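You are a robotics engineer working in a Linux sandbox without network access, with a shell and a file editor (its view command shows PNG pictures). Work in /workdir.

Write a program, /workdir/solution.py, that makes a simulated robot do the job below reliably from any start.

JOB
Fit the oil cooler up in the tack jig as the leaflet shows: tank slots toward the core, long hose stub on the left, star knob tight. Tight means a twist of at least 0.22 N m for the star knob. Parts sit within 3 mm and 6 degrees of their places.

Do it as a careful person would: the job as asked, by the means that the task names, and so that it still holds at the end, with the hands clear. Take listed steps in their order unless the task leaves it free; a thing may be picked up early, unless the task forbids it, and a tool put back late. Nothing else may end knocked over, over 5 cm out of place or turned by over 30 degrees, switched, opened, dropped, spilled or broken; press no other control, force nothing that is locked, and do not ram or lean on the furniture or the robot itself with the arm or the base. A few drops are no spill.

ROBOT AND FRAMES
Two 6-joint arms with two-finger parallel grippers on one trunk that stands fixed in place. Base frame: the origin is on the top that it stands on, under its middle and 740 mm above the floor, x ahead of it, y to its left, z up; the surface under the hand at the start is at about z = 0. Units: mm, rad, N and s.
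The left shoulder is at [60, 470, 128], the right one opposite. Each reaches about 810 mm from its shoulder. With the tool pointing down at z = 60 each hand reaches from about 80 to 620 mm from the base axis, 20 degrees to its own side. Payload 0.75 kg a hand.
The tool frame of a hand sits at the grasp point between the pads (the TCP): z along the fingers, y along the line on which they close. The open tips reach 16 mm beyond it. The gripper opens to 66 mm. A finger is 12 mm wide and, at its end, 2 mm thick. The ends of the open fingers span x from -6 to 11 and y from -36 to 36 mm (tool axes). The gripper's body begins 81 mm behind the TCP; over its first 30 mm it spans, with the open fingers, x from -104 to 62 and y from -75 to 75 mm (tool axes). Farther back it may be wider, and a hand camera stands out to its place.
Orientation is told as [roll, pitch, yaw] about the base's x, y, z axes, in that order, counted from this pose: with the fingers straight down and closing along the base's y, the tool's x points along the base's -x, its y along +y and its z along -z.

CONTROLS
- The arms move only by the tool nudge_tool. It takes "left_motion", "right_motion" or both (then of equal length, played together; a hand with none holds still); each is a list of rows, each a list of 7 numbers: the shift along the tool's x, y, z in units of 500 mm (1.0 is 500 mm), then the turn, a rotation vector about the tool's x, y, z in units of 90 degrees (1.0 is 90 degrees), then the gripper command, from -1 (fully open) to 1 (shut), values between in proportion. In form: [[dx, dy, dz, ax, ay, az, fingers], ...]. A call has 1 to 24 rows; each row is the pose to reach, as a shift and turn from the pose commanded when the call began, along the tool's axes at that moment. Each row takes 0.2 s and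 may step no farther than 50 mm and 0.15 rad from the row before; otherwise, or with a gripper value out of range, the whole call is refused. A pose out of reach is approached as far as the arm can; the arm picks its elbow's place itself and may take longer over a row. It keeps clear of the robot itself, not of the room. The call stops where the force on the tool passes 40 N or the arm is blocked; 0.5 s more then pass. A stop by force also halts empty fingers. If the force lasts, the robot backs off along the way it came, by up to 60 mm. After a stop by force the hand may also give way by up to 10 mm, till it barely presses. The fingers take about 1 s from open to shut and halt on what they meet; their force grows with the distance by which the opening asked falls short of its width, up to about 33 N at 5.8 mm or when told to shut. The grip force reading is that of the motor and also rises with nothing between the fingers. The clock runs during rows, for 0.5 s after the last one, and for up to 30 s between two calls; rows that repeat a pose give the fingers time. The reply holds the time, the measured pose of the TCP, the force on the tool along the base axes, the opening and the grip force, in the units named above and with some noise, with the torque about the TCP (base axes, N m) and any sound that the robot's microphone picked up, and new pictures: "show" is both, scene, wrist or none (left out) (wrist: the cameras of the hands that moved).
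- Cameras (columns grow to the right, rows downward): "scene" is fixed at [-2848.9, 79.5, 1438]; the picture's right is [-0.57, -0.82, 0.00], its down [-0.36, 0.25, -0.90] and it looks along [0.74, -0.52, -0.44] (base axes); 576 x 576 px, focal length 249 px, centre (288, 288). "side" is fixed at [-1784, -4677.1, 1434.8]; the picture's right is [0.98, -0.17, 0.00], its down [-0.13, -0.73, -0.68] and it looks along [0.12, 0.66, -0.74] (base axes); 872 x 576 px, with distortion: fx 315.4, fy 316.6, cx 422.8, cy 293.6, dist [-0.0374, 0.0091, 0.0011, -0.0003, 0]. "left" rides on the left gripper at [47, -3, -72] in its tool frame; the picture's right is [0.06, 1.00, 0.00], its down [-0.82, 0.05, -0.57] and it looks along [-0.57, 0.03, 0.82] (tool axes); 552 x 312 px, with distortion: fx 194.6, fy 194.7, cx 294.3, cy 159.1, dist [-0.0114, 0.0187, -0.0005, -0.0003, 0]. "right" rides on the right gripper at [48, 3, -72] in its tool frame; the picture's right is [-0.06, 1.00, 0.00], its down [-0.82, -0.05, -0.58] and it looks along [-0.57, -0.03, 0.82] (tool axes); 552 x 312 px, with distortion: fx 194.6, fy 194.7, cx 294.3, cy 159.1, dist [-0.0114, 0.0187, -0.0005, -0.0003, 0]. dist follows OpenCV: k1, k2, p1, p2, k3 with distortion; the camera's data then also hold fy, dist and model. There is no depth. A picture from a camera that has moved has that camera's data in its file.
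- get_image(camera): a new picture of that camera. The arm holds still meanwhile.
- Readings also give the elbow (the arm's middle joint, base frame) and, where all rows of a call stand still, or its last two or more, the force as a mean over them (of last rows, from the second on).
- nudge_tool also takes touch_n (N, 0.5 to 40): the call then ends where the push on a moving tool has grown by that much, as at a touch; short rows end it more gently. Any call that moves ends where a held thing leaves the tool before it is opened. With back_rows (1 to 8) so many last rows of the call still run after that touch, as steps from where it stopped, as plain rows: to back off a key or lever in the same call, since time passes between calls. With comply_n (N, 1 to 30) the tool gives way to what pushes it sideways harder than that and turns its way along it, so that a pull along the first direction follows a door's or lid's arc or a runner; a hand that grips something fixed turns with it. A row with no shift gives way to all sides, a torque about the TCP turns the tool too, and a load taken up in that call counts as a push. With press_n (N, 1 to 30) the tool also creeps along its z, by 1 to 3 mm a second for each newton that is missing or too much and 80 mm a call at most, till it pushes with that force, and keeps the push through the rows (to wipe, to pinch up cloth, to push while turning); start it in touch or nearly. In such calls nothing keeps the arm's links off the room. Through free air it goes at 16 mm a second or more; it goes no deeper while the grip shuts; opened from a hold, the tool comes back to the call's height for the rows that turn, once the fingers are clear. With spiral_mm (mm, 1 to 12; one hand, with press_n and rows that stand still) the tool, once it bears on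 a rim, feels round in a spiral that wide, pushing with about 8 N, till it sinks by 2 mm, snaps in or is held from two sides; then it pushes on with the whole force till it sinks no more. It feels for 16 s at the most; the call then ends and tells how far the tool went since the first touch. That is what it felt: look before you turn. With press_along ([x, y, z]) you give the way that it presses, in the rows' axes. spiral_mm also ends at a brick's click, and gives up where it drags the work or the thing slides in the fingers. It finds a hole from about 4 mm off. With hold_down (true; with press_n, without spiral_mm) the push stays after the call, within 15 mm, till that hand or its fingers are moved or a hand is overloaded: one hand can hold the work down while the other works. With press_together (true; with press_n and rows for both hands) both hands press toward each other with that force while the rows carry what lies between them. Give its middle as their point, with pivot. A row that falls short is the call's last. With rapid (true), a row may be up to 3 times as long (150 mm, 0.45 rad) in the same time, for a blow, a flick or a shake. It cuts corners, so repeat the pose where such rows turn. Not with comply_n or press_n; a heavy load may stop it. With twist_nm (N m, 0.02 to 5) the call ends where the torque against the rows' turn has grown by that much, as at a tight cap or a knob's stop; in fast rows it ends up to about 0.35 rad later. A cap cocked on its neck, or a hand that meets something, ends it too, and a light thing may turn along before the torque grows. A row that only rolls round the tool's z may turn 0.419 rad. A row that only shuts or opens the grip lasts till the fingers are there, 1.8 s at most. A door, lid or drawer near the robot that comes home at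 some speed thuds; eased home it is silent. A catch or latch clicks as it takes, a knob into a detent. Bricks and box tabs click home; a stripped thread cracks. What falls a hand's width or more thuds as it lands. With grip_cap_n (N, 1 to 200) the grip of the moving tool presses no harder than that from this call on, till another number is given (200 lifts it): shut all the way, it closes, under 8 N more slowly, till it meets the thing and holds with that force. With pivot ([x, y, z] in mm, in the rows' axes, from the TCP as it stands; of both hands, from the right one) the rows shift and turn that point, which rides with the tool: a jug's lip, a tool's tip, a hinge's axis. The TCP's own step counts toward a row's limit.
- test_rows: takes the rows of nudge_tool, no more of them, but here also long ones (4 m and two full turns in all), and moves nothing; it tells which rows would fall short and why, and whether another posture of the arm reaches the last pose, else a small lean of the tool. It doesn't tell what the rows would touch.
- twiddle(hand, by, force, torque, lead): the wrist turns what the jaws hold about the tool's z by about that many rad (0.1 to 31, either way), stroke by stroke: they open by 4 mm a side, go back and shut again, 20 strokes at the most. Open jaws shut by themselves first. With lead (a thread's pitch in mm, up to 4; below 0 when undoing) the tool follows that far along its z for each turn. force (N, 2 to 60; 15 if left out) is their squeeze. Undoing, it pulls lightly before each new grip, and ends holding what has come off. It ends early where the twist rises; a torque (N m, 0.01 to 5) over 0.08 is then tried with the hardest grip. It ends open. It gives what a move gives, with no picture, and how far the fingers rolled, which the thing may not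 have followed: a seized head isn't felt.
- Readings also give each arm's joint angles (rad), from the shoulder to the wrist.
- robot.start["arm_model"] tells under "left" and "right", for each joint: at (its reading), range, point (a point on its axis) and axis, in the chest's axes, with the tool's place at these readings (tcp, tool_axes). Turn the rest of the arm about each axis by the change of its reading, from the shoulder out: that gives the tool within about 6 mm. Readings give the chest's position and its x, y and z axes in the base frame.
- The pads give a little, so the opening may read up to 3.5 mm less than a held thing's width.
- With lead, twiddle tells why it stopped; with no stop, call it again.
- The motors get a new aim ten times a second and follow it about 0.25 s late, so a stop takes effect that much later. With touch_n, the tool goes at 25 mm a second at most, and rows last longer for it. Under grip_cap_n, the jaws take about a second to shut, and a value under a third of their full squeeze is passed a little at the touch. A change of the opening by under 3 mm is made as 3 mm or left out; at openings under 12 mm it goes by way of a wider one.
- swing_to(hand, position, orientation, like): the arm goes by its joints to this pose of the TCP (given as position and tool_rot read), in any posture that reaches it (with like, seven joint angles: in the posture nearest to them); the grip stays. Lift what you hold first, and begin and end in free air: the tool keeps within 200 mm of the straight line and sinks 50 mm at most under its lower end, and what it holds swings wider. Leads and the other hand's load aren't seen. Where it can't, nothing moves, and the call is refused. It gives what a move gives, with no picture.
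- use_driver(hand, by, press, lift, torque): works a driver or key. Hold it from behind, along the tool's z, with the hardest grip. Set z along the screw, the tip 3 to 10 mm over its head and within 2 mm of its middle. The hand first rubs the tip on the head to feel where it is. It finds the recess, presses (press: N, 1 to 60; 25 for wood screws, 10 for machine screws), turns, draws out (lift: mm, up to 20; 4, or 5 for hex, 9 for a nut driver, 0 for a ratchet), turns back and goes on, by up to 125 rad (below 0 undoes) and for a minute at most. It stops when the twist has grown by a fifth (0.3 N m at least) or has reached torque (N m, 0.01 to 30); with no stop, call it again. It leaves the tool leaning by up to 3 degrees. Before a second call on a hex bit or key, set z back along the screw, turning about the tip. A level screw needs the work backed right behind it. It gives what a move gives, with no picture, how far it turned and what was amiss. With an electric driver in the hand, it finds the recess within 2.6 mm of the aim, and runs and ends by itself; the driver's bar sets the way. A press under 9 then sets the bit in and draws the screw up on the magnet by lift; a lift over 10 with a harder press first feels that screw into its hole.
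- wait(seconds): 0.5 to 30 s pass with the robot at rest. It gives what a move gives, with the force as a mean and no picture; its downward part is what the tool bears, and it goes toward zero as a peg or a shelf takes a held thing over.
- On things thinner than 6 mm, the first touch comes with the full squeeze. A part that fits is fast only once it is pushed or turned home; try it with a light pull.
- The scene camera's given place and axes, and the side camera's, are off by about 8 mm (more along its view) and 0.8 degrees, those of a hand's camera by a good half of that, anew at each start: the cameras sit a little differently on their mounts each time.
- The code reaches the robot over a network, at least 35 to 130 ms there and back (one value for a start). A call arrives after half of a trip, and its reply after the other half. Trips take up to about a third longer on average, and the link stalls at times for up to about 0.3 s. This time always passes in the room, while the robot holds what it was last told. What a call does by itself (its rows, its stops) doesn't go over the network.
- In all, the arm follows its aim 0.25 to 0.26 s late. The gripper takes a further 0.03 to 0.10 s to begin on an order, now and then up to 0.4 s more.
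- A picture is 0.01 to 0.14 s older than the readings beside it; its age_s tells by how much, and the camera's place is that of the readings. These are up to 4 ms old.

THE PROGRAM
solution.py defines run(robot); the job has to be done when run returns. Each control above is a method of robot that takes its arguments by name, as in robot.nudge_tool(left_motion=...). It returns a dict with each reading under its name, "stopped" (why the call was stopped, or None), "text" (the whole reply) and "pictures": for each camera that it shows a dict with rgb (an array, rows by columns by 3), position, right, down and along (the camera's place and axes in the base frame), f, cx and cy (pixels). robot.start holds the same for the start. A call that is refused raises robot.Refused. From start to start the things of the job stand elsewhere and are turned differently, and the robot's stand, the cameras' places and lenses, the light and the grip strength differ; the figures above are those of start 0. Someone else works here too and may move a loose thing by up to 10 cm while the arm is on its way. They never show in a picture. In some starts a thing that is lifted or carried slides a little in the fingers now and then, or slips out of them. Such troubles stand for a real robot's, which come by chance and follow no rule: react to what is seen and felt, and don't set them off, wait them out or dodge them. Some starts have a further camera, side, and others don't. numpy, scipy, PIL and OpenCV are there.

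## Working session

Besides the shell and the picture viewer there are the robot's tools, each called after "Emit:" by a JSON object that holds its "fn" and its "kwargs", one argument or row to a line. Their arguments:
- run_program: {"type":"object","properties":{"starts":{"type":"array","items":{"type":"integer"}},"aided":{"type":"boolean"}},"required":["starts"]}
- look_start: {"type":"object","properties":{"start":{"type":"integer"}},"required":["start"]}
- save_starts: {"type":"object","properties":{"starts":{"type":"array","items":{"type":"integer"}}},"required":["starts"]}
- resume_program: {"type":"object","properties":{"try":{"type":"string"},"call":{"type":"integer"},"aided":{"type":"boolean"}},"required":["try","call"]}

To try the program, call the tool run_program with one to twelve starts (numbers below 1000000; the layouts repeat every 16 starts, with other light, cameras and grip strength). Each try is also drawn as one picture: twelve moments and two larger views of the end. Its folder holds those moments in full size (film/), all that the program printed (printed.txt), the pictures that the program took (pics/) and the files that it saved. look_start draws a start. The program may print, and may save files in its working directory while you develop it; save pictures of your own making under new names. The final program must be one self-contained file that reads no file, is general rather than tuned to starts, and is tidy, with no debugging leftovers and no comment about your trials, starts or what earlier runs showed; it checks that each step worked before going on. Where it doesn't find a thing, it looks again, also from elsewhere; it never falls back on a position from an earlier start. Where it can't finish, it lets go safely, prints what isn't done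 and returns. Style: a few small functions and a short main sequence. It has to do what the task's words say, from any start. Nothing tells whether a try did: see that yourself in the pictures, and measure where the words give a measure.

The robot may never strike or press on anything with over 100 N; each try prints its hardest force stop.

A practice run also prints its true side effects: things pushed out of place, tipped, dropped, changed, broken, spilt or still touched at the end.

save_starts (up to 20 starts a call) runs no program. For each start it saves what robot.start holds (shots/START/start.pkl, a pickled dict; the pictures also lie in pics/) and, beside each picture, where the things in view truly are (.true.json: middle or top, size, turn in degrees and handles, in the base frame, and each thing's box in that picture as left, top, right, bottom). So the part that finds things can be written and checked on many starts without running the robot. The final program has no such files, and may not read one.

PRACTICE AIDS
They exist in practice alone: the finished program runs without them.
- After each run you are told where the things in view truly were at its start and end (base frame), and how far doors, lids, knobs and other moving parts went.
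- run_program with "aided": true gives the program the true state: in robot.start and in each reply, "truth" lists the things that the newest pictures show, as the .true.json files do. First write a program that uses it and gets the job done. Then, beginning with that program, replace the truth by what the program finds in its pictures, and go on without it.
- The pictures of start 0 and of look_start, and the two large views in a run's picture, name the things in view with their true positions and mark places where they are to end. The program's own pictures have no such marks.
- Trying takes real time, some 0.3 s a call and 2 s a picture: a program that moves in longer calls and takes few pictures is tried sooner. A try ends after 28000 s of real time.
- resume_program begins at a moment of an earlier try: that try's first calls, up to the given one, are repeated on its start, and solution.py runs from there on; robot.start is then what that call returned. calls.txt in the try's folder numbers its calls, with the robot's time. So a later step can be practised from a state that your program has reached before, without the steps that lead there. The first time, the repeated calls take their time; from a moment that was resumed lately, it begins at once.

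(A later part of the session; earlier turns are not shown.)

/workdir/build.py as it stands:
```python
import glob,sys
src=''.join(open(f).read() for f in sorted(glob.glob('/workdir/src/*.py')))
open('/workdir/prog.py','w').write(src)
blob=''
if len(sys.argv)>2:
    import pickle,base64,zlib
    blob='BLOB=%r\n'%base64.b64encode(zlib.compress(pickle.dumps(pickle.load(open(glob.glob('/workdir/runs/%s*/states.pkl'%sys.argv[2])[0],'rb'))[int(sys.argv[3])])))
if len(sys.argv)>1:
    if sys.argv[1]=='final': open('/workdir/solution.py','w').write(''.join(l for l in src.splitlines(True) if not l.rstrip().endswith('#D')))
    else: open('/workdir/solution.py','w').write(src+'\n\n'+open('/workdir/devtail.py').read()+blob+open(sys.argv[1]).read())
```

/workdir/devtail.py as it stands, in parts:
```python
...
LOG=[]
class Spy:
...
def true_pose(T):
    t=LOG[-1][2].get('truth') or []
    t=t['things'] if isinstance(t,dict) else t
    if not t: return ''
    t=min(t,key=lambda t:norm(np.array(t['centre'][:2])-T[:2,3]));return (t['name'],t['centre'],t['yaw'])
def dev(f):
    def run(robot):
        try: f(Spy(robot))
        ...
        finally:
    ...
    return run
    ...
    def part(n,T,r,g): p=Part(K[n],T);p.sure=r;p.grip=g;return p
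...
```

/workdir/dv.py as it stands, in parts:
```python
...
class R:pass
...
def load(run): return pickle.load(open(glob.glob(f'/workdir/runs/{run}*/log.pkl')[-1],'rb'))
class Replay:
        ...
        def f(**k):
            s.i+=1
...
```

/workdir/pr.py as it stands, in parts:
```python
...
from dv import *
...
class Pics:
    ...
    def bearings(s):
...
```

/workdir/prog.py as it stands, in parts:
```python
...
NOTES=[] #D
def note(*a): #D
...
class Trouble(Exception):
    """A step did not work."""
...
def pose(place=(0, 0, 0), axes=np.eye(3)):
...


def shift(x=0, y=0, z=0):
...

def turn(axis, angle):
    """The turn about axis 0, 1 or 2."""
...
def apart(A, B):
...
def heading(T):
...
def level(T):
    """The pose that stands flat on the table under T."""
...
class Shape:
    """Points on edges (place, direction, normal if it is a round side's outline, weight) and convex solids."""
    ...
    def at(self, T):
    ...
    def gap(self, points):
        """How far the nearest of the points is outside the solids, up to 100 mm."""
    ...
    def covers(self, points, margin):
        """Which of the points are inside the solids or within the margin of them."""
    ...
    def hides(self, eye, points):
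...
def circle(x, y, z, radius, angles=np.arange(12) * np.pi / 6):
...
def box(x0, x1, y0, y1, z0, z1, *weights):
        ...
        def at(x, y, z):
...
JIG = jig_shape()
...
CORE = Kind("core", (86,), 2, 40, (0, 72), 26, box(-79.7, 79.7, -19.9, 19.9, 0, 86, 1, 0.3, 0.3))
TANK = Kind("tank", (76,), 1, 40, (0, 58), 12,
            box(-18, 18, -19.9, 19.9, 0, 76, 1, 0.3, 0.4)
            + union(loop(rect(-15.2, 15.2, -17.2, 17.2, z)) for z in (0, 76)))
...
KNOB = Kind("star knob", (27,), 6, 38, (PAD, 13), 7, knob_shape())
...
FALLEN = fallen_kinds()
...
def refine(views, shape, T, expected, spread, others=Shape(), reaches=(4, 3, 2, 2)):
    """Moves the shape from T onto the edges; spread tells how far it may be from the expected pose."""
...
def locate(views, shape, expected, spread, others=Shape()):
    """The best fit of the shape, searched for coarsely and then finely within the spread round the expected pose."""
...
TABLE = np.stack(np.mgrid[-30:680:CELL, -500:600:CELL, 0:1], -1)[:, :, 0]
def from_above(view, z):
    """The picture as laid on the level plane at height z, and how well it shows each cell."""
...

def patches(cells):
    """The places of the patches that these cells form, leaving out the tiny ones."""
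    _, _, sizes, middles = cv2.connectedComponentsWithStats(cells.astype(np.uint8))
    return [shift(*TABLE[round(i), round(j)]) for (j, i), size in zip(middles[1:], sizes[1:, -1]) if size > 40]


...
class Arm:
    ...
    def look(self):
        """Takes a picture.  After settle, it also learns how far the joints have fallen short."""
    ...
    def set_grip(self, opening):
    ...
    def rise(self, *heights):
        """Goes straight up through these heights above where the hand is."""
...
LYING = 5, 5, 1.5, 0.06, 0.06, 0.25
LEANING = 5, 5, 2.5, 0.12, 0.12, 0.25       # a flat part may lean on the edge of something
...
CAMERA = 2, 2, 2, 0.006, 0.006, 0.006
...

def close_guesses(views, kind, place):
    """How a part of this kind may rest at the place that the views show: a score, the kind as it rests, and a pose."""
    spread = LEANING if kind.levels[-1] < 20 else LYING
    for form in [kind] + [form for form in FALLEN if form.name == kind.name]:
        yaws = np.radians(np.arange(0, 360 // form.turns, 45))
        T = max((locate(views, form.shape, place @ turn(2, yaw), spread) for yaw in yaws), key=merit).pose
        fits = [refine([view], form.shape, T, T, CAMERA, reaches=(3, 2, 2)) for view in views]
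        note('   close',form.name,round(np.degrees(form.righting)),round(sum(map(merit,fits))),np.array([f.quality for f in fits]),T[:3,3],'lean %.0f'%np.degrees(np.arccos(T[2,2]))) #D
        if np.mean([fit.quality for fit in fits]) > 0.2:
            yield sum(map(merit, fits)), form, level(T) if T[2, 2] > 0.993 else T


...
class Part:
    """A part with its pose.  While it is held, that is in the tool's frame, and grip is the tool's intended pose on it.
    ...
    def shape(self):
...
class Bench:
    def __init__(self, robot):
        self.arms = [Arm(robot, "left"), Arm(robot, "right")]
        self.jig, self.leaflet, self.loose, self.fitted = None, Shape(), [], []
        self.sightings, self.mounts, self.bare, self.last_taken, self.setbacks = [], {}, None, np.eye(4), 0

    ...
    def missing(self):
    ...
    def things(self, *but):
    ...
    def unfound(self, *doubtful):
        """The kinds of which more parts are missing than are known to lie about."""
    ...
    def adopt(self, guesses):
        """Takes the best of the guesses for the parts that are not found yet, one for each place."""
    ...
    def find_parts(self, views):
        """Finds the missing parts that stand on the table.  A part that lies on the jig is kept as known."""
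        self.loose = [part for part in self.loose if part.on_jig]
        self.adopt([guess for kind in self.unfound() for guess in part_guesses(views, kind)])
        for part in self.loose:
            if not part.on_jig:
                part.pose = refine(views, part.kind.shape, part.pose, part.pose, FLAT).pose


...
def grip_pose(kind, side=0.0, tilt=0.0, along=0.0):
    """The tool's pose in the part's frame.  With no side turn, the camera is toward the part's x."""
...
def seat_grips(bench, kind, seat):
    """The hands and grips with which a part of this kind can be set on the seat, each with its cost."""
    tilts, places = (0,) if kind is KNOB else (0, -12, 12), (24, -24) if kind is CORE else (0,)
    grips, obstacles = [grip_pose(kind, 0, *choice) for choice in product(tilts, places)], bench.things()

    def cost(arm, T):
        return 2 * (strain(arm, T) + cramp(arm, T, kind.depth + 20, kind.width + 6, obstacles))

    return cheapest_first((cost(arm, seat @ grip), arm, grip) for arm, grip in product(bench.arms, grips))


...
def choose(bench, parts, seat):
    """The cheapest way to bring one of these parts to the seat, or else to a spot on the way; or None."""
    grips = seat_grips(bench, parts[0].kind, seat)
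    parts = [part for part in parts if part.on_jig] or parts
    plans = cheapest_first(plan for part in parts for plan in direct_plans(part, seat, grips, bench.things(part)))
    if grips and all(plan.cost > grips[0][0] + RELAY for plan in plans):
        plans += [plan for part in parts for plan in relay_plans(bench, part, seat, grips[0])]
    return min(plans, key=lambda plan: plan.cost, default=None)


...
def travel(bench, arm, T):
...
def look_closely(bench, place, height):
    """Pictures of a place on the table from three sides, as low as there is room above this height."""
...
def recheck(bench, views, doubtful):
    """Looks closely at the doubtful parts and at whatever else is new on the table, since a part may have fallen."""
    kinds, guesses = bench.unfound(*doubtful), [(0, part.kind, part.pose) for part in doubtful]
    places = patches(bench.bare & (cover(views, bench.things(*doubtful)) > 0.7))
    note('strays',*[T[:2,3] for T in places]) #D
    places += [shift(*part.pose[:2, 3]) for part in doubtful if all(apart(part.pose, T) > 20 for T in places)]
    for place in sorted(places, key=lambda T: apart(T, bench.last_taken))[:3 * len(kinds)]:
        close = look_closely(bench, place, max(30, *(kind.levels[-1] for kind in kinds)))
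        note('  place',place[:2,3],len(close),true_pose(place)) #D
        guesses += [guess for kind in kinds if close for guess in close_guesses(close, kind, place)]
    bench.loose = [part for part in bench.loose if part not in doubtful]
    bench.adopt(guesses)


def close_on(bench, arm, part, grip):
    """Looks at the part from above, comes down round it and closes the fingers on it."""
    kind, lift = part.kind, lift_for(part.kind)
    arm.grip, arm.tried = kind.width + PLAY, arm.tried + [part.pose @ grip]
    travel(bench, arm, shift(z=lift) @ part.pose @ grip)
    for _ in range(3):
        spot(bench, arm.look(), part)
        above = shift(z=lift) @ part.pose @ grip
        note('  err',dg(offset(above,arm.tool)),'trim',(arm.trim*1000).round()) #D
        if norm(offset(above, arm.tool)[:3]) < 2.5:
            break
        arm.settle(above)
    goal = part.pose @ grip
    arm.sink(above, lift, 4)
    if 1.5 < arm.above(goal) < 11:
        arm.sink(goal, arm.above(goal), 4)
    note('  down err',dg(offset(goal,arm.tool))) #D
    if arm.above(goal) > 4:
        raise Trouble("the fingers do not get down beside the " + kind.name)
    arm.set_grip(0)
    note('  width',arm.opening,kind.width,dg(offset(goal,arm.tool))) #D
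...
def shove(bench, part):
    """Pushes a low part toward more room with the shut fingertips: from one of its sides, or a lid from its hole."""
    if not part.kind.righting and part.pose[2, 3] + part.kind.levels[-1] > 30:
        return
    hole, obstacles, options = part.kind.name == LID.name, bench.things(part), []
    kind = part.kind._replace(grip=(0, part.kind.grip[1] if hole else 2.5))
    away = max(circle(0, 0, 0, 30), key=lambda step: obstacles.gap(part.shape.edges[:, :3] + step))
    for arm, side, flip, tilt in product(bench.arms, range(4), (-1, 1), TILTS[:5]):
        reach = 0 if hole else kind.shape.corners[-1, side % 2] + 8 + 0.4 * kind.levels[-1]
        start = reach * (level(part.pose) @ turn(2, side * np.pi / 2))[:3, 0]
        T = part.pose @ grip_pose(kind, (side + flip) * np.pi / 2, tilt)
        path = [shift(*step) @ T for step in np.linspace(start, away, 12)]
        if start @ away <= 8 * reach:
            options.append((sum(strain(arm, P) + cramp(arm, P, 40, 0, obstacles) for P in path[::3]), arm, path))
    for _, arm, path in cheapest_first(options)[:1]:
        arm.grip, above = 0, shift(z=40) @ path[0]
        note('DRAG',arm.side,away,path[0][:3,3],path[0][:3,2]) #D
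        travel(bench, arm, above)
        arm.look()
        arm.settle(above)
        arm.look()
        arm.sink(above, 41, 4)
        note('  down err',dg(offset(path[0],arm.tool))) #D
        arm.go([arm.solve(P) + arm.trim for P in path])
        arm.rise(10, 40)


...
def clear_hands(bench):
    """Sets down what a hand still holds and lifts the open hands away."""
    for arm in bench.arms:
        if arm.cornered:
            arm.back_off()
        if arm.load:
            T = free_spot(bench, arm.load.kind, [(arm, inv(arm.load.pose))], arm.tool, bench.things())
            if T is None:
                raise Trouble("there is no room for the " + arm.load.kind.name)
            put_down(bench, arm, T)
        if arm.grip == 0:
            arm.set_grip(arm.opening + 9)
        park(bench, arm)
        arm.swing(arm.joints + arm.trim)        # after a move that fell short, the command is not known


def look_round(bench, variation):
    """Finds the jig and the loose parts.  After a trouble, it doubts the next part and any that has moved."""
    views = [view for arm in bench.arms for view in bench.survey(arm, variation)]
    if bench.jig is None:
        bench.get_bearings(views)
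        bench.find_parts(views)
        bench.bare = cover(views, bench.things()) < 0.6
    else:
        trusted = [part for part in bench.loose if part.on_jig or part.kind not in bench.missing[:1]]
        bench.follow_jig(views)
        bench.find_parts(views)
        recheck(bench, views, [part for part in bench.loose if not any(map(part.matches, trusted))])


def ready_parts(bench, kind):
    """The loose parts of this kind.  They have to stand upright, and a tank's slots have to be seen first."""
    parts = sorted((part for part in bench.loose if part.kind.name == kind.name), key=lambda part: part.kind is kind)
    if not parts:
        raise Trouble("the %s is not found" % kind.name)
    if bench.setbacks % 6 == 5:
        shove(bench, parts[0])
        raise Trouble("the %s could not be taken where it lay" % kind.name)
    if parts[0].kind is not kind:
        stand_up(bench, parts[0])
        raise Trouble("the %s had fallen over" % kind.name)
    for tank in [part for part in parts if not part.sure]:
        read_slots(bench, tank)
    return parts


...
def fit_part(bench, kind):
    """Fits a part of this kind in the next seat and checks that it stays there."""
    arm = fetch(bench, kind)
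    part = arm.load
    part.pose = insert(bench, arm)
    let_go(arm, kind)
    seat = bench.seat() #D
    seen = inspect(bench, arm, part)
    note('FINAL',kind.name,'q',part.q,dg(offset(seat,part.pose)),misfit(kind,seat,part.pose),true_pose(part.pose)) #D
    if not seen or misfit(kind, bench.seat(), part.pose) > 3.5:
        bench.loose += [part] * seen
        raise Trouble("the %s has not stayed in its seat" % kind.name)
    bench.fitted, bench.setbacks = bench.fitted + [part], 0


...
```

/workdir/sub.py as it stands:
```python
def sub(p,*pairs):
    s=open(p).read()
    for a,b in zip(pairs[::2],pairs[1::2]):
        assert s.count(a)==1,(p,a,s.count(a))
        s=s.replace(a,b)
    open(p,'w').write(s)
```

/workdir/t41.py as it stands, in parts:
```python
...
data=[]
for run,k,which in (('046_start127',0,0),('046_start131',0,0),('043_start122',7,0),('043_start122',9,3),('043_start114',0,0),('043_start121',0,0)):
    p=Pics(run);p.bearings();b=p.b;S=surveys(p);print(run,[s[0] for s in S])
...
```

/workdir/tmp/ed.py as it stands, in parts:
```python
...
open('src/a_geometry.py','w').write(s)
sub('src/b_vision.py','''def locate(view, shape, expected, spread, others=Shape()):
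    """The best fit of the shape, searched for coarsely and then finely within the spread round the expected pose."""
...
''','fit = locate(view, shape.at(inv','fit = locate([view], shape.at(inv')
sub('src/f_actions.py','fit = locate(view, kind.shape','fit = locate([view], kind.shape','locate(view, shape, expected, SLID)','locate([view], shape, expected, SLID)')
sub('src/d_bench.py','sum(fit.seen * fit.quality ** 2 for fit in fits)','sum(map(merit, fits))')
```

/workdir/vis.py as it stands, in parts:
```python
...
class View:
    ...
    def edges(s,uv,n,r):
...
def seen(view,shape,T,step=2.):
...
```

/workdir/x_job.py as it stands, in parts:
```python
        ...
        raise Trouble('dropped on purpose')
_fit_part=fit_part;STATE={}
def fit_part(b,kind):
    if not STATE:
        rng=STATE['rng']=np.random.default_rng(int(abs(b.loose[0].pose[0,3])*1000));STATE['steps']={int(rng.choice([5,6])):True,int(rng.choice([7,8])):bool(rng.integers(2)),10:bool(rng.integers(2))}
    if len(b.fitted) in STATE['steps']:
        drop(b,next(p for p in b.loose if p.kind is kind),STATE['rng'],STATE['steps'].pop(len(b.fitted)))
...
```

View /workdir/tmp/m.png

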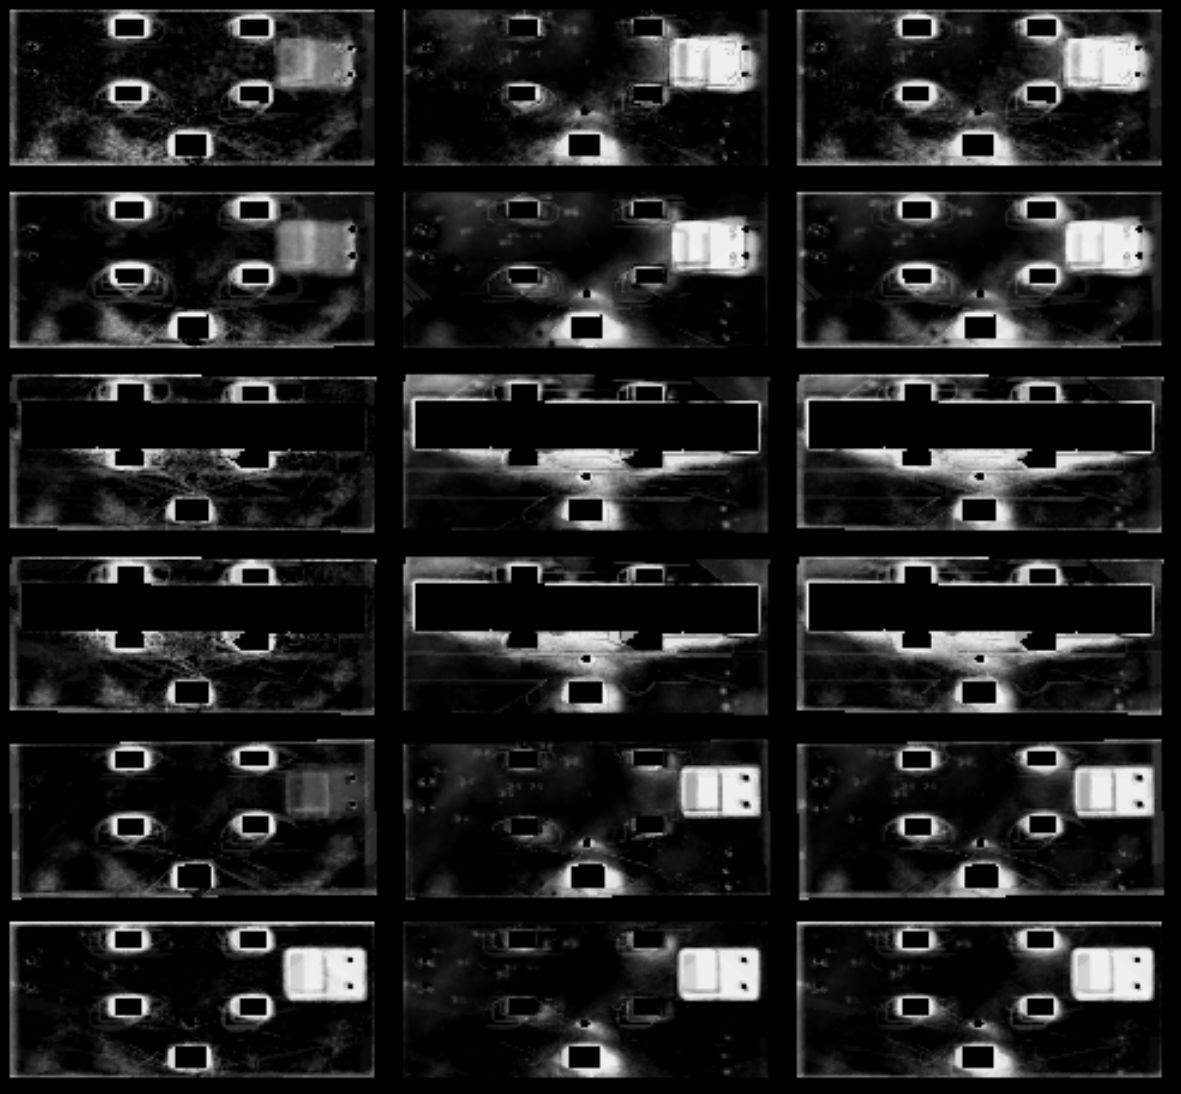

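```bash
cd /workdir && export OMP_NUM_THREADS=1 OPENBLAS_NUM_THREADS=1 && python3 - <<'E'
from sub import sub
sub('src/b_vision.py','''def patches(cells):
    """The places of the patches that these cells form, leaving out the tiny ones."""
''','''def contrast(views, jig, work):
    """For each free cell of the jig's base, how much brighter than the rest of the base the views show it."""
    points, total, count = (TABLE + (0, 0, 18)).reshape(-1, 3), 0, 0.1
    free = box(-42, 87, -152, 152, 0, 30).at(jig).covers(points, 0) & ~work.covers(points, 4)
    free = free.reshape(TABLE.shape[:2])
    for view in views:
        image, weight = from_above(view, 18)
        light, weight = np.log(image[..., 0].clip(0) + 10), weight * free
        weight[free] *= ~work.hides(view.camera[:3, 3], TABLE[free] + (0, 0, 13))
        if weight.any():
            total, count = total + weight * (light - np.median(light[weight > 0])).clip(-1, 1), count + weight
    return total / count


def patches(cells):
    """The places of the patches that these cells form, leaving out the tiny ones."""
''')
sub('src/d_bench.py','''def close_guesses(views, kind, place):
    """How a part of this kind may rest at the place that the views show: a score, the kind as it rests, and a pose."""
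    spread = LEANING if kind.levels[-1] < 20 else LYING
    for form in [kind] + [form for form in FALLEN if form.name == kind.name]:
        yaws = np.radians(np.arange(0, 360 // form.turns, 45))
        T = max((locate(views, form.shape, place @ turn(2, yaw), spread) for yaw in yaws), key=merit).pose
        fits = [refine([view], form.shape, T, T, CAMERA, reaches=(3, 2, 2)) for view in views]
        note('   close',form.name,round(np.degrees(form.righting)),round(sum(map(merit,fits))),np.array([f.quality for f in fits]),T[:3,3],'lean %.0f'%np.degrees(np.arccos(T[2,2]))) #D
        if np.mean([fit.quality for fit in fits]) > 0.2:
            yield sum(map(merit, fits)), form, level(T) if T[2, 2] > 0.993 else T
''','''def close_fit(views, kind, poses, spread, others):
    """The best fit of a part near one of these poses, if it is good enough: a score, the kind and a pose."""
    if views:
        T = max((locate(views, kind.shape, near, spread, others) for near in poses), key=merit).pose
        fits = [refine([view], kind.shape, T, T, CAMERA, others, (3, 2, 2)) for view in views]
        note('   close',kind.name,round(np.degrees(kind.righting)),round(sum(map(merit,fits))),np.array([f.quality for f in fits]),T[:3,3],'lean %.0f yaw %.0f'%(np.degrees(np.arccos(T[2,2])),np.degrees(heading(T)))) #D
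        if np.mean([fit.quality for fit in fits]) > 0.28:
            yield sum(map(merit, fits)), kind, T


def close_guesses(views, kind, place, others=Shape()):
    """How a part of this kind may rest at the place that the views show: a score, the kind as it rests, and a pose."""
    spread = LEANING if kind.levels[-1] < 20 or place[2, 3] > 0 else LYING
    for form in [kind] + [form for form in FALLEN if form.name == kind.name]:
        poses = [place @ turn(2, yaw) for yaw in np.radians(np.arange(0, 360 // form.turns, 45))]
        for score, _, T in close_fit(views, form, poses, spread, others):
            yield score, form, shift(z=place[2, 3]) @ level(T) if T[2, 2] > 0.993 else T
''','''        """Finds the missing parts that stand on the table.  A part that lies on the jig is kept as known."""
        self.loose = [part for part in self.loose if part.on_jig]
''','''        """Finds the missing parts that stand on the table."""
        self.loose = []
''','''            if not part.on_jig:
                part.pose = refine(''','''            part.pose = refine(''')
sub('src/f_actions.py','''for kind in kinds if close for guess''','''for kind in kinds for guess''','''    bench.adopt(guesses)

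''','''    bench.adopt(guesses)


def search_jig(bench, views, kind):
    """Looks for a part that has fallen in the jig: in its seat or above it, and wherever the base looks changed."""
    seat, work, height = bench.seat(), bench.work(), kind.levels[-1]
    above = [shift(z=z) @ seat for z in np.linspace(0, kind.depth, 3)]
    bench.loose.append(Part(kind, above[-1]))       # the hand keeps clear of where the part may stand
    close = look_closely(bench, seat, above[-1][2, 3] + height)
    note('  seat',seat[:3,3],len(close),true_pose(seat)) #D
    guesses = [guess for guess in close_fit(close, kind, above, LEANING, work) if guess[2][2, 3] > seat[2, 3] - 3]
    if seat[2, 3] > 50:
        guesses += close_guesses(close, kind, shift(*seat[:2, 3], 98), work)
    changed = (-1 if kind is KNOB else 1) * contrast(views, bench.jig, work) > 0.4
    cv2.imwrite('c%04d.png'%len(NOTES),(128+128*contrast(views, bench.jig, work)).clip(0,255)[60:200,150:400].astype(np.uint8)) #D
    for place in sorted(patches(changed), key=lambda T: apart(T, bench.last_taken))[:3]:
        close = look_closely(bench, place, 12 + max(30, height))
        note('  base',place[:2,3],len(close),true_pose(place)) #D
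        guesses += close_guesses(close, kind, shift(z=12) @ place, work)
    bench.loose[-1:] = [Part(form, T) for _, form, T in sorted(guesses, key=lambda guess: -guess[0])[:1]]
    if guesses: note('ON JIG',round(np.degrees(bench.loose[-1].kind.righting)),bench.loose[-1].pose[:3,3],true_pose(bench.loose[-1].pose)) #D

''','''    away = max(circle(0, 0, 0, 30), key=lambda step: obstacles.gap(part.shape.edges[:, :3] + step))
''','''    outline = part.shape.edges[:, :3] + (0, 0, 20 * part.on_jig)
    away = max(circle(0, 0, 0, 30), key=lambda step: obstacles.gap(outline + step))
''')
sub('src/g_main.py','''        if arm.grip == 0:
            arm.set_grip''','''        if arm.grip == 0:
            bench.last_taken = arm.tool
            arm.set_grip''','''if part.on_jig or part.kind not in bench.missing[:1]]''','''if part.kind not in bench.missing[:1]]''',
'''trusted))])
''','''trusted))])
        if any(kind in bench.unfound() for kind in bench.missing[:1]):
            search_jig(bench, views, bench.missing[0])
''','''        bench.loose += [part] * seen
''','')
E
sed -i 's/last_taken/last_held/g' src/*.py devtail.py x_job.py
sed -i "s/return (t\['name'\],t\['centre'\],t\['yaw'\])/return (t['name'],t['centre'],t['yaw'],t.get('tilt'))/; s/t=min(t,key=lambda t:norm(np.array(t\['centre'\]\[:2\])-T\[:2,3\]))/t=min(t,key=lambda t:norm(np.array(t['centre'])-T[:3,3]-(0,0,8)))/" devtail.py
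cat > x_hover.py <<'E'
# practice: the whole job, with some parts dropped on purpose over their seats
ATTEMPTS=60
_insert=insert;STATE={}
def insert(b,arm):
    if not STATE:
        seed=int(abs(b.jig[0,3])*1000);STATE['rng']=np.random.default_rng(seed)
        core=[p for p in b.loose if p.kind is CORE][0].pose[:2,3]
        STATE['steps']=set(min(SETS.items(),key=lambda kv:norm(core-kv[0]))[1])
    kind=arm.load.kind;rng=STATE['rng'];k=len(b.fitted)
    if k in STATE['steps']:
        STATE['steps'].remove(k);d=np.r_[rng.normal(size=2)*2.5,rng.uniform(0,8)]
        travel(b,arm,b.seat()@shift(16*(kind is TANK),0,kind.depth+20)@shift(*d)@inv(arm.load.pose))
        arm.load=None;b.last_held=arm.tool;arm.set_grip(kind.width+16);arm.rise(20,40);arm.look()
        note('DROPPED',k,kind.name,d.round(1),[(t['centre'],t['yaw'],t['tilt']) for t in LOG[-1][2]['truth'] if kind.name.split()[-1] in t['name']]);print(NOTES[-1])
        raise Trouble('dropped on purpose')
    return _insert(b,arm)
_look_round=look_round
def look_round(b,v):
    if b.setbacks>4: raise RuntimeError('stuck')
    _look_round(b,v)
SETS={(556,378):[0,2,5,7,9],(407,500):[1,6,8,10],(495,425):[3,4]}
run=dev(run)
E
python3 build.py x_hover.py; python3 -c "import solution"; python3 build.py; cat > t43.py <<'E'
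from pr import *
import prog
p=Pics('046_start127');p.bearings();b=p.b
vs=[p.view(n) for n in sorted(p.files) if 67<=n<=106]
t=time.time();c=contrast(vs,b.jig,b.work());print(time.time()-t,[T[:2,3] for T in patches(c>.4)],[T[:2,3] for T in patches(c<-.4)])
E
python3 t43.py
```

```text
1.443021297454834 [array([250., 152.])] [array([330.,  68.])]
```

```bash
cd /workdir && python3 - <<'E'
from sub import sub
sub('x_hover.py','''SETS=''','''_fit_part=fit_part
def fit_part(b,kind):
    _fit_part(b,kind)
    if not STATE['steps'] and kind is not KNOB: raise SystemError('all drops done')
SETS=''')
E
python3 build.py x_hover.py; python3 -c "import solution"
```

```text
(no output)
```

Emit:
{"fn": "run_program", "kwargs": {
  "starts": [135,134,132],
  "aided": true
}}

```text
start 135: the program ran to its end; ended at 936 s after 463 calls; force stops 0; side effects: none; picture: runs/051_start135/film.png
truly, at the start (base frame, mm): small core middle [495.0, 425.0, 43.0], turned -131.0 degrees; hold-down strap middle [423.0, 105.0, 5.0], turned 134.0 degrees; foot plate middle [72.0, 170.0, 8.0], turned 117.0 degrees; slotted tank middle [304.0, 321.0, 38.0], turned 39.0 degrees; tank lid middle [507.0, 65.0, 6.0], turned -62.0 degrees; foot plate middle [428.0, -38.0, 8.0], turned 101.0 degrees; slotted tank middle [482.0, -191.0, 38.0], turned -81.0 degrees; short threaded boss middle [397.0, -250.0, 12.0], turned 84.0 degrees; star knob middle [373.0, -315.0, 14.0], turned 12.0 degrees; tack jig middle [271.0, 50.0, 61.0], turned -90.0 degrees; leaflet middle [706.0, 104.0, 133.0], turned -87.0 degrees
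truly, at the end (base frame, mm): small core middle [248.0, 51.0, 55.0], turned 90.0 degrees; hold-down strap middle [423.0, 105.0, 5.0], turned 134.0 degrees; foot plate middle [248.0, 162.0, 20.0], turned 90.0 degrees; slotted tank middle [248.0, 149.0, 54.0], turned 90.0 degrees; foot plate middle [248.0, -62.0, 20.0], turned -90.0 degrees; slotted tank middle [248.0, -49.0, 54.0], turned -90.0 degrees; tank lid middle [161.0, -63.0, 6.0], turned -109.0 degrees; long hose stub middle [253.0, 475.0, 22.0], turned -121.0 degrees; tack jig middle [271.0, 50.0, 61.0], turned -90.0 degrees
#130 DROPPED 3 tank [ 1.7 -0.8  3.9] [([243.0, 236.0, 25.0], -90.0, 100), ([507.0, 65.0, 6.0], -62.0, 0), ([482.0, -191.0, 38.0], -81.0, 0), ([161.0, -63.0, 6.0], -109.0, 0)]
Trouble: dropped on purpose.
Trouble: the tank had fallen over.
#311 DROPPED 4 tank [2.9 1.2 0.7] [([248.0, 149.0, 54.0], 90.0, 0), ([507.0, 65.0, 6.0], -62.0, 0), ([249.0, -139.0, 24.0], 90.0, 100), ([161.0, -63.0, 6.0], -109.0, 0)]
Trouble: dropped on purpose.
Trouble: the tank had fallen over.
Traceback (most recent call last):
  File "solution.py", line 1532, in run
    try: f(Spy(robot))
         ~^^^^^^^^^^^^
  File "solution.py", line 1492, in run
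    fit_part(bench, kind)
    ~~~~~~~~^^^^^^^^^^^^^
  File "solution.py", line 1577, in fit_part
    if not STATE['steps'] and kind is not KNOB: raise SystemError('all drops done')
                                                ^^^^^^^^^^^^^^^^^^^^^^^^^^^^^^^^^^^
SystemError: all drops done
t None calls 464 cpu 236

start 134: the program ran to its end; ended at 891 s after 390 calls; force stops 0; side effects: none; picture: runs/051_start134/film.png
truly, at the start (base frame, mm): small core middle [556.0, 378.0, 43.0], turned -71.0 degrees; hold-down strap middle [384.0, -68.0, 5.0], turned 0.0 degrees; foot plate middle [391.0, 146.0, 8.0], turned -131.0 degrees; slotted tank middle [410.0, 261.0, 38.0], turned 31.0 degrees; tank lid middle [242.0, 280.0, 6.0], turned -106.0 degrees; slotted tank middle [401.0, -255.0, 38.0], turned -162.0 degrees; tank lid middle [510.0, 55.0, 6.0], turned 126.0 degrees; long hose stub middle [238.0, 391.0, 22.0], turned 113.0 degrees; star knob middle [254.0, -294.0, 14.0], turned 24.0 degrees; tack jig middle [271.0, 50.0, 61.0], turned -90.0 degrees; leaflet middle [676.0, -48.0, 133.0], turned -93.0 degrees
truly, at the end (base frame, mm): small core middle [556.0, 378.0, 43.0], turned -71.0 degrees; foot plate middle [248.0, 162.0, 20.0], turned 90.0 degrees; slotted tank middle [410.0, 261.0, 38.0], turned 31.0 degrees; tank lid middle [242.0, 280.0, 6.0], turned -106.0 degrees; foot plate middle [61.0, -140.0, 8.0], turned -163.0 degrees; slotted tank middle [401.0, -255.0, 38.0], turned -162.0 degrees; long hose stub middle [238.0, 391.0, 22.0], turned 113.0 degrees; star knob middle [254.0, -294.0, 14.0], turned 24.0 degrees; wide fin middle [247.0, -495.0, 5.0], turned -90.0 degrees; wide fin middle [332.0, -495.0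, 5.0], turned -90.0 degrees; narrow fin middle [407.0, -495.0, 5.0], turned -90.0 degrees; long bar middle [460.0, -495.0, 5.0], turned -90.0 degrees; long bar middle [505.0, -495.0, 5.0], turned -90.0 degrees; short bar middle [355.0, -685.0, 5.0], turned 0.0 degrees; brazing fixture middle [260.0, -730.0, 47.0], turned -90.0 degrees; graphite block middle [423.0, -730.0, 5.0], turned -90.0 degrees
#52 DROPPED 0 foot plate [-1.8  0.9  4. ] [([248.0, 162.0, 20.0], 90.0, 0), ([161.0, -234.0, 8.0], 178.0, 0)]
Trouble: dropped on purpose.
Trouble: there was no room to take the foot plate.
Trouble: there was no room to take the foot plate.
Trouble: there was no room to take the foot plate.
Trouble: there was no room to take the foot plate.
Traceback (most recent call last):
  File "solution.py", line 1532, in run
    try: f(Spy(robot))
         ~^^^^^^^^^^^^
  File "solution.py", line 1490, in run
    look_round(bench, attempt)
    ~~~~~~~~~~^^^^^^^^^^^^^^^^
  File "solution.py", line 1572, in look_round
    if b.setbacks>4: raise RuntimeError('stuck')
                     ^^^^^^^^^^^^^^^^^^^^^^^^^^^
RuntimeError: stuck
t 891.0 calls 391 cpu 267

start 132: the program ran to its end; ended at 798 s after 354 calls; force stops 0; side effects: none; picture: runs/051_start132/film.png
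truly, at the start (base frame, mm): small core middle [407.0, 500.0, 43.0], turned 116.0 degrees; hold-down strap middle [225.0, -187.0, 5.0], turned -150.0 degrees; foot plate middle [352.0, 264.0, 8.0], turned 25.0 degrees; slotted tank middle [214.0, 391.0, 38.0], turned -110.0 degrees; tank lid middle [493.0, 164.0, 6.0], turned -8.0 degrees; slotted tank middle [399.0, -279.0, 38.0], turned -163.0 degrees; tank lid middle [371.0, -176.0, 6.0], turned 29.0 degrees; short threaded boss middle [457.0, -254.0, 12.0], turned -3.0 degrees; star knob middle [259.0, -337.0, 14.0], turned 7.0 degrees; tack jig middle [271.0, 50.0, 61.0], turned -90.0 degrees; leaflet middle [698.0, 11.0, 133.0], turned -87.0 degrees
truly, at the end (base frame, mm): small core middle [407.0, 500.0, 43.0], turned 116.0 degrees; hold-down strap middle [225.0, -187.0, 5.0], turned -150.0 degrees; slotted tank middle [214.0, 391.0, 38.0], turned -110.0 degrees; tank lid middle [493.0, 164.0, 6.0], turned -8.0 degrees; slotted tank middle [399.0, -279.0, 38.0], turned -163.0 degrees; short threaded boss middle [457.0, -254.0, 12.0], turned -3.0 degrees; star knob middle [259.0, -337.0, 14.0], turned 7.0 degrees; wide fin middle [247.0, -495.0, 5.0], turned -90.0 degrees; wide fin middle [332.0, -495.0, 5.0], turned -90.0 degrees; narrow fin middle [407.0, -495.0, 5.0], turned -90.0 degrees; long bar middle [460.0, -495.0, 5.0], turned -90.0 degrees; long bar middle [505.0, -495.0, 5.0], turned -90.0 degrees; brazing fixture middle [260.0, -730.0, 47.0], turned -90.0 degrees; graphite block middle [423.0, -730.0, 5.0], turned -90.0 degrees
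#74 DROPPED 1 foot plate [-0.8 -0.1  1.1] [([248.0, 162.0, 20.0], 90.0, 0), ([245.0, -59.0, 27.0], -90.0, 13)]
Trouble: dropped on purpose.
Trouble: there was no room to take the foot plate.
Trouble: there was no room to take the foot plate.
Trouble: there was no room to take the foot plate.
Trouble: there was no room to take the foot plate.
Traceback (most recent call last):
  File "solution.py", line 1532, in run
    try: f(Spy(robot))
         ~^^^^^^^^^^^^
  File "solution.py", line 1490, in run
    look_round(bench, attempt)
    ~~~~~~~~~~^^^^^^^^^^^^^^^^
  File "solution.py", line 1572, in look_round
    if b.setbacks>4: raise RuntimeError('stuck')
                     ^^^^^^^^^^^^^^^^^^^^^^^^^^^
RuntimeError: stuck
t 797.6 calls 355 cpu 258
```

```bash
cd /workdir; for s in 134 132; do awk '/DROPPED/{f=1} f' runs/051_start$s/notes.txt | grep -v "found .* 0 0\.[0-9][0-9] \|route" | cut -c1-170 | head -32; echo; done; awk '/DROPPED/{f=1} f' runs/051_start135/notes.txt | grep "close\|place\|strays\|PLAN\|found tank .* [0-9][0-9]\+\.\|TROU\|seat " | cut -c1-170
```

```text
#52 DROPPED 0 foot plate [-1.8  0.9  4. ] [([248.0, 162.0, 20.0], 90.0, 0), ([161.0, -234.0, 8.0], 178.0, 0)]
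#52 TROUBLE dropped on purpose
#91 follow [np.float64(0.5237618337995833), np.float64(0.5238680315261298)] [-0.  -0.1 -0.   0.  -0.  -0. ]
#91 strays [ 162. -238.] [632. 304.]
#99   place [ 162. -238.] 3 ('foot plate', [161.0, -234.0, 8.0], 178.0, 0)
#99    close foot plate 0 403 [0.87 0.85 0.73] [ 159.91 -238.25    0.31] lean 0 yaw 178
#99    close foot plate 118 127 [0.49 0.41 0.52] [ 160.86 -237.62   -9.94] lean 2 yaw 178
#110   place [632. 304.] 3 ('small core', [556.0, 378.0, 43.0], -71.0, 0)
#110    close foot plate 0 24 [0.2  0.22 0.18] [623.97 312.55  -1.53] lean 8 yaw -164
#110    close foot plate 118 28 [0.3  0.14 0.21] [617.45 303.88  -2.67] lean 7 yaw -113
#110 found foot plate 0 402.91 [ 159.91 -238.25] ('foot plate', [161.0, -234.0, 8.0], 178.0, 0)
#119   seat [246.23 160.98  12.  ] 3 ('foot plate', [248.0, 162.0, 20.0], 90.0, 0)
#119    close foot plate 0 299 [0.75 0.71 0.73] [245.74 163.07  13.07] lean 0 yaw 90
#127   base [246. 160.] 3 ('foot plate', [248.0, 162.0, 20.0], 90.0, 0)
#127    close foot plate 0 357 [0.79 0.86 0.76] [245.72 163.    13.2 ] lean 0 yaw 90
#127    close foot plate 118 161 [0.43 0.58 0.62] [245.8  162.09   2.53] lean 3 yaw -90
#127 ON JIG 0 [245.72 163.    12.  ] ('foot plate', [248.0, 162.0, 20.0], 90.0, 0)
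#127 DRAG right [-25.98  15.     0.  ] [ 205.41 -236.37   17.5 ] [ 0.  0. -1.]
#135   down err [ 0.6  0.7  0.7 -0.2  0.1 -0. ]
#137 TROUBLE there was no room to take the foot plate
#178 follow [np.float64(0.4877107544371842), np.float64(0.48772853240595704)] [ 0.2  0.2  0.  -0.  -0.   0.1]
#178 strays [ 154. -142.] [652. 366.]
#186   place [ 154. -142.] 3 ('foot plate', [153.0, -142.0, 8.0], -130.0, 0)
#186    close foot plate 0 409 [0.81 0.79 0.84] [ 151.8  -145.89    0.6 ] lean 1 yaw -129
#186    close foot plate 118 200 [0.57 0.62 0.57] [ 152.7  -144.83   -9.23] lean 5 yaw 50
#197   place [652. 366.] 3 ('small core', [556.0, 378.0, 43.0], -71.0, 0)
#197    close foot plate 0 18 [0.18 0.16 0.17] [641.62 363.59   4.16] lean 8 yaw 14
#197    close foot plate 118 18 [0.17 0.16 0.19] [643.67 357.95  -0.98] lean 12 yaw 11
#197 found foot plate 0 409.37 [ 151.8  -145.89] ('foot plate', [153.0, -142.0, 8.0], -130.0, 0)
#206   seat [246.19 161.21  12.  ] 3 ('foot plate', [248.0, 162.0, 20.0], 90.0, 0)
#206    close foot plate 0 310 [0.79 0.72 0.73] [245.65 163.01  13.06] lean 0 yaw 90
#214   base [246. 158.] 3 ('foot plate', [248.0, 162.0, 20.0], 90.0, 0)

#74 DROPPED 1 foot plate [-0.8 -0.1  1.1] [([248.0, 162.0, 20.0], 90.0, 0), ([245.0, -59.0, 27.0], -90.0, 13)]
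#74 TROUBLE dropped on purpose
#113 follow [np.float64(0.5298998539406707), np.float64(0.5295907167778675)] [-0.2  0.1  0.  -0.  -0.  -0. ]
#113 strays [426. 562.] [464. 510.]
#121   place [464. 510.] 3 ('small core', [407.0, 500.0, 43.0], 116.0, 0)
#121    close foot plate 0 9 [0.11 0.18 0.05] [466.62 506.29   2.8 ] lean 9 yaw -65
#121    close foot plate 118 20 [0.1  0.3  0.05] [469.27 507.94  -0.5 ] lean 13 yaw 116
#130   place [426. 562.] 3 ('small core', [407.0, 500.0, 43.0], 116.0, 0)
#130    close foot plate 0 18 [0.14 0.2  0.17] [403.93 569.08   2.24] lean 9 yaw 118
#130    close foot plate 118 19 [0.21 0.04 0.23] [413.83 553.1   -1.03] lean 4 yaw 28
#140   seat [247.21 -62.3   12.  ] 3 ('foot plate', [245.0, -59.0, 27.0], -90.0, 13)
#140    close foot plate 0 426 [0.85 0.82 0.83] [243.78 -63.52  19.09] lean 13 yaw -90
#149   base [244. -54.] 3 ('foot plate', [245.0, -59.0, 27.0], -90.0, 13)
#149    close foot plate 0 421 [0.86 0.84 0.83] [243.94 -63.45  18.63] lean 13 yaw -90
#149    close foot plate 118 191 [0.64 0.54 0.53] [243.69 -64.36   8.49] lean 8 yaw 91
#149 ON JIG 0 [243.78 -63.52  19.09] ('foot plate', [245.0, -59.0, 27.0], -90.0, 13)
#149 TROUBLE there was no room to take the foot plate
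#189 follow [np.float64(0.47607906896806756), np.float64(0.4759732607369722)] [ 0.2 -0.1  0.  -0.  -0.   0.1]
#189 strays [648. 574.] [668. 594.]
#197   place [648. 574.] 3 ('small core', [407.0, 500.0, 43.0], 116.0, 0)
#197    close foot plate 0 2 [0.06 0.06 0.05] [637.39 576.35   0.68] lean 7 yaw -9
#197    close foot plate 118 2 [0.08 0.07 0.05] [645.49 562.93   5.13] lean 7 yaw -88
#206   place [668. 594.] 3 ('small core', [407.0, 500.0, 43.0], 116.0, 0)
#206    close foot plate 0 2 [0.08 0.07 0.05] [678.63 591.48  -0.65] lean 1 yaw 88
#206    close foot plate 118 2 [0.07 0.08 0.04] [671.72 586.88   5.07] lean 14 yaw -11
#216   seat [247.65 -62.39  12.01] 3 ('foot plate', [245.0, -59.0, 27.0], -90.0, 13)
#216    close foot plate 0 411 [0.81 0.82 0.83] [243.79 -63.41  19.11] lean 13 yaw -90
#225   base [242. -56.] 3 ('foot plate', [245.0, -59.0, 27.0], -90.0, 13)
#225    close foot plate 0 439 [0.91 0.83 0.85] [243.96 -63.6   18.66] lean 13 yaw -90
#225    close foot plate 118 203 [0.67 0.54 0.55] [243.75 -64.53   8.72] lean 8 yaw 90
#225 ON JIG 0 [243.96 -63.6   18.66] ('foot plate', [245.0, -59.0, 27.0], -90.0, 13)
#225 TROUBLE there was no room to take the foot plate

#130 TROUBLE dropped on purpose
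#169 found tank 0 0.67 [ 478. -190.] ('slotted tank', [482.0, -191.0, 38.0], -81.0, 0)
#169 strays [234. 244.] [ 478. -184.]
#178   place [234. 244.] 3 ('slotted tank', [243.0, 236.0, 25.0], -90.0, 100)
#178    close tank 0 26 [0.15 0.3  0.2 ] [226.94 239.7   -1.04] lean 2 yaw -174
#178    close tank 90 145 [0.67 0.75 0.53] [236.16 233.81   6.59] lean 11 yaw 95
#178    close tank 90 112 [0.47 0.73 0.47] [234.51 233.03   3.11] lean 11 yaw 95
#187   place [ 478. -184.] 3 ('slotted tank', [482.0, -191.0, 38.0], -81.0, 0)
#187    close tank 0 177 [0.62 0.56 0.61] [ 478.52 -188.17   -1.39] lean 0 yaw -80
#187    close tank 90 12 [0.16 0.04 0.26] [ 465.86 -191.84   -0.11] lean 1 yaw 30
#187    close tank 90 12 [0.04 0.28 0.09] [ 472.25 -168.44   -0.12] lean 2 yaw -77
#187 found tank 0 177.27 [ 478.52 -188.17] ('slotted tank', [482.0, -191.0, 38.0], -81.0, 0)
#187 found tank 90 145.24 [236.16 233.81] ('slotted tank', [243.0, 236.0, 25.0], -90.0, 100)
#187 PLAN stand tank 90 left 44.38 tilt -15 [147.22 249.84   0.  ]
#202 PLAN stand tank 90 left inf tilt -44 [147.48 209.84  38.  ]
#218 TROUBLE the tank had fallen over
#257 found tank 0 0.70 [148. 224.] ('slotted tank', [154.0, 223.0, 38.0], -90.0, 0)
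#257 found tank 0 0.70 [ 478. -188.] ('slotted tank', [482.0, -191.0, 38.0], -81.0, 0)
#257 strays [ 480. -184.]
#266   place [148.11 223.48] 3 ('slotted tank', [154.0, 223.0, 38.0], -90.0, 0)
#266    close tank 0 182 [0.58 0.6  0.62] [147.4  223.88   0.22] lean 0 yaw -89
#266    close tank 90 24 [0.2  0.38 0.13] [150.53 215.36  -0.15] lean 8 yaw -88
#266    close tank 90 19 [0.27 0.25 0.22] [149.08 210.05   0.41] lean 7 yaw 91
#275   place [ 480. -184.] 3 ('slotted tank', [482.0, -191.0, 38.0], -81.0, 0)
#275    close tank 0 182 [0.6  0.59 0.62] [ 478.5  -188.02   -1.26] lean 0 yaw 100
#275    close tank 90 16 [0.28 0.04 0.18] [ 465.79 -191.85   -0.05] lean 1 yaw 30
#275    close tank 90 17 [0.29 0.04 0.2 ] [ 465.34 -191.07    0.32] lean 1 yaw 30
#275 found tank 0 181.91 [ 478.5  -188.02] ('slotted tank', [482.0, -191.0, 38.0], -81.0, 0)
#275 found tank 0 181.67 [147.4  223.88] ('slotted tank', [154.0, 223.0, 38.0], -90.0, 0)
#280 PLAN tank left 29.29 tilt 0 [242.9  149.28  16.  ]
#299 PLAN tank right 22.62 tilt 0 [244.47 -48.71  16.  ]
#311 TROUBLE dropped on purpose
#350 strays [ 246. -144.]
#358   place [ 246. -144.] 3 ('slotted tank', [249.0, -139.0, 24.0], 90.0, 100)
#358    close tank 0 24 [0.11 0.35 0.1 ] [ 246.29 -145.02   -1.5 ] lean 5 yaw 176
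#358    close tank 90 119 [0.34 0.86 0.37] [ 248.28 -136.65    4.66] lean 10 yaw -93
#358    close tank 90 114 [0.41 0.79 0.45] [ 246.65 -136.17    2.17] lean 9 yaw -93
#358 found tank 90 119.32 [ 248.28 -136.65] ('slotted tank', [249.0, -139.0, 24.0], 90.0, 100)
#358 PLAN stand tank 90 right 46.40 tilt 0 [ 150.04 -150.14    0.01]
#372 PLAN stand tank 90 right inf tilt -44 [ 150.04 -150.14   38.01]
#388 TROUBLE the tank had fallen over
#427 found tank 0 0.71 [ 138. -156.] ('slotted tank', [142.0, -155.0, 38.0], 45.0, 0)
#427 strays
#435   place [ 137.77 -156.76] 3 ('slotted tank', [142.0, -155.0, 38.0], 45.0, 0)
#435    close tank 0 186 [0.64 0.54 0.65] [ 137.75 -156.5     0.69] lean 1 yaw 45
#435    close tank 90 13 [0.31 0.1  0.05] [ 144.6  -158.87    2.28] lean 2 yaw -45
#435    close tank 90 42 [0.53 0.09 0.11] [ 156.64 -152.56    0.26] lean 5 yaw -135
#435 found tank 0 186.02 [ 137.75 -156.5 ] ('slotted tank', [142.0, -155.0, 38.0], 45.0, 0)
#438 PLAN tank right 20.02 tilt 0 [244.16 -48.65  16.  ]
```

```bash
cd /workdir && export OMP_NUM_THREADS=1 OPENBLAS_NUM_THREADS=1 && python3 - <<'E'
from sub import sub
sub('src/e_plan.py','''    grips, obstacles = [grip_pose(kind, 0, *choice) for choice in product(tilts, places)], bench.things()
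''','''    grips = [grip_pose(kind, 0, *choice) for choice in product(tilts, places)]
    obstacles = bench.things(*(part for part in bench.loose if part.on_jig))
''','''    parts = [part for part in parts if part.on_jig] or parts
''','')
sub('src/g_main.py','''    """The loose parts of this kind.  They have to stand upright, and a tank's slots have to be seen first."""
''','''    """The loose parts of this kind, or the one in the jig.  They have to stand, and a tank's slots to be seen."""
''','''    if not parts:
        raise''','''    parts = [part for part in parts if part.on_jig] or parts
    if not parts:
        raise''')
sub('src/f_actions.py','''    close = look_closely(bench, seat, above[-1][2, 3] + height)
''','''    close = look_closely(bench, shift(*seat[:2, 3]), above[-1][2, 3] + height)
''')
E
python3 build.py; cat > t44.py <<'E'
from dv import *
import prog
prog.true_pose=lambda T:''
r=R();r.start=pickle.load(open('shots/0/start.pkl','rb'))
for J in (shift(248,50),shift(198,100)):
    b=Bench(r);b.jig=J
    for kind in b.missing:
        out=[]
        for D in (np.eye(4),shift(z=kind.depth),shift(z=kind.depth/2)@turn(1,-0.2),shift(z=kind.depth/2)@turn(0,0.2),shift(z=kind.depth/2)@turn(0,-0.2)):
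            p=Part(kind,b.seat()@D);b.loose=[p];plan=choose(b,[p],b.seat())
            out.append(plan and (plan.arm.side[0],round(plan.cost),'relay'*int(plan.goal[2,3]<1)))
        print(kind.name,out);b.loose=[];b.fitted.append(Part(kind,b.seat()))
E
time python3 t44.py
```

```text
foot plate [('l', 13, ''), ('l', 11, ''), ('l', 18, ''), ('l', 22, ''), ('l', 18, '')]
foot plate [('r', 13, ''), ('r', 11, ''), ('r', 18, ''), ('r', 18, ''), ('r', 21, '')]
core [('l', 16, ''), ('l', 14, ''), ('l', 23, ''), ('l', 22, ''), ('l', 18, '')]
tank [('l', 21, ''), ('l', 21, ''), ('l', 24, ''), ('l', 27, ''), ('l', 27, '')]
tank [('r', 21, ''), ('r', 21, ''), ('r', 23, ''), ('r', 27, ''), ('r', 27, '')]
lid [('l', 24, ''), ('l', 24, ''), ('l', 30, ''), ('l', 30, ''), ('l', 30, '')]
lid [('r', 24, ''), ('r', 24, ''), ('r', 30, ''), ('r', 29, ''), ('r', 30, '')]
long hose stub [('l', 6, ''), ('l', 5, ''), ('l', 11, ''), ('l', 11, ''), ('l', 12, '')]
short boss [('r', 23, ''), ('r', 18, ''), ('r', 27, ''), ('r', 27, ''), ('r', 27, '')]
strap [('l', 20, ''), ('l', 17, ''), ('l', 23, ''), ('l', 24, ''), ('l', 24, '')]
star knob [('l', 6, ''), ('l', 6, ''), ('l', 16, ''), ('l', 12, ''), ('l', 12, '')]
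foot plate [('l', 13, ''), ('l', 11, ''), ('l', 18, ''), ('l', 22, ''), ('l', 18, '')]
foot plate [('r', 12, ''), ('r', 10, ''), ('r', 17, ''), ('r', 18, ''), ('r', 21, '')]
core [('l', 16, ''), ('l', 14, ''), ('l', 18, ''), ('l', 22, ''), ('l', 18, '')]
tank [('l', 21, ''), ('l', 21, ''), ('l', 24, ''), ('l', 27, ''), ('l', 27, '')]
tank [('r', 20, ''), ('r', 20, ''), ('r', 23, ''), ('r', 26, ''), ('r', 27, '')]
lid [('l', 24, ''), ('l', 24, ''), ('l', 30, ''), ('l', 30, ''), ('l', 29, '')]
lid [('r', 24, ''), ('r', 24, ''), ('r', 34, ''), ('r', 29, ''), ('r', 29, '')]
long hose stub [('l', 5, ''), ('l', 5, ''), ('l', 11, ''), ('l', 11, ''), ('l', 11, '')]
short boss [('r', 23, ''), ('r', 18, ''), ('l', 31, ''), ('r', 27, ''), ('r', 27, '')]
strap [('l', 20, ''), ('l', 17, ''), ('l', 23, ''), ('l', 24, ''), ('l', 24, '')]
star knob [('l', 6, ''), ('l', 6, ''), ('l', 12, ''), ('l', 12, ''), ('l', 12, '')]
real	0m9.643s
user	0m9.052s
sys	0m0.257s
```

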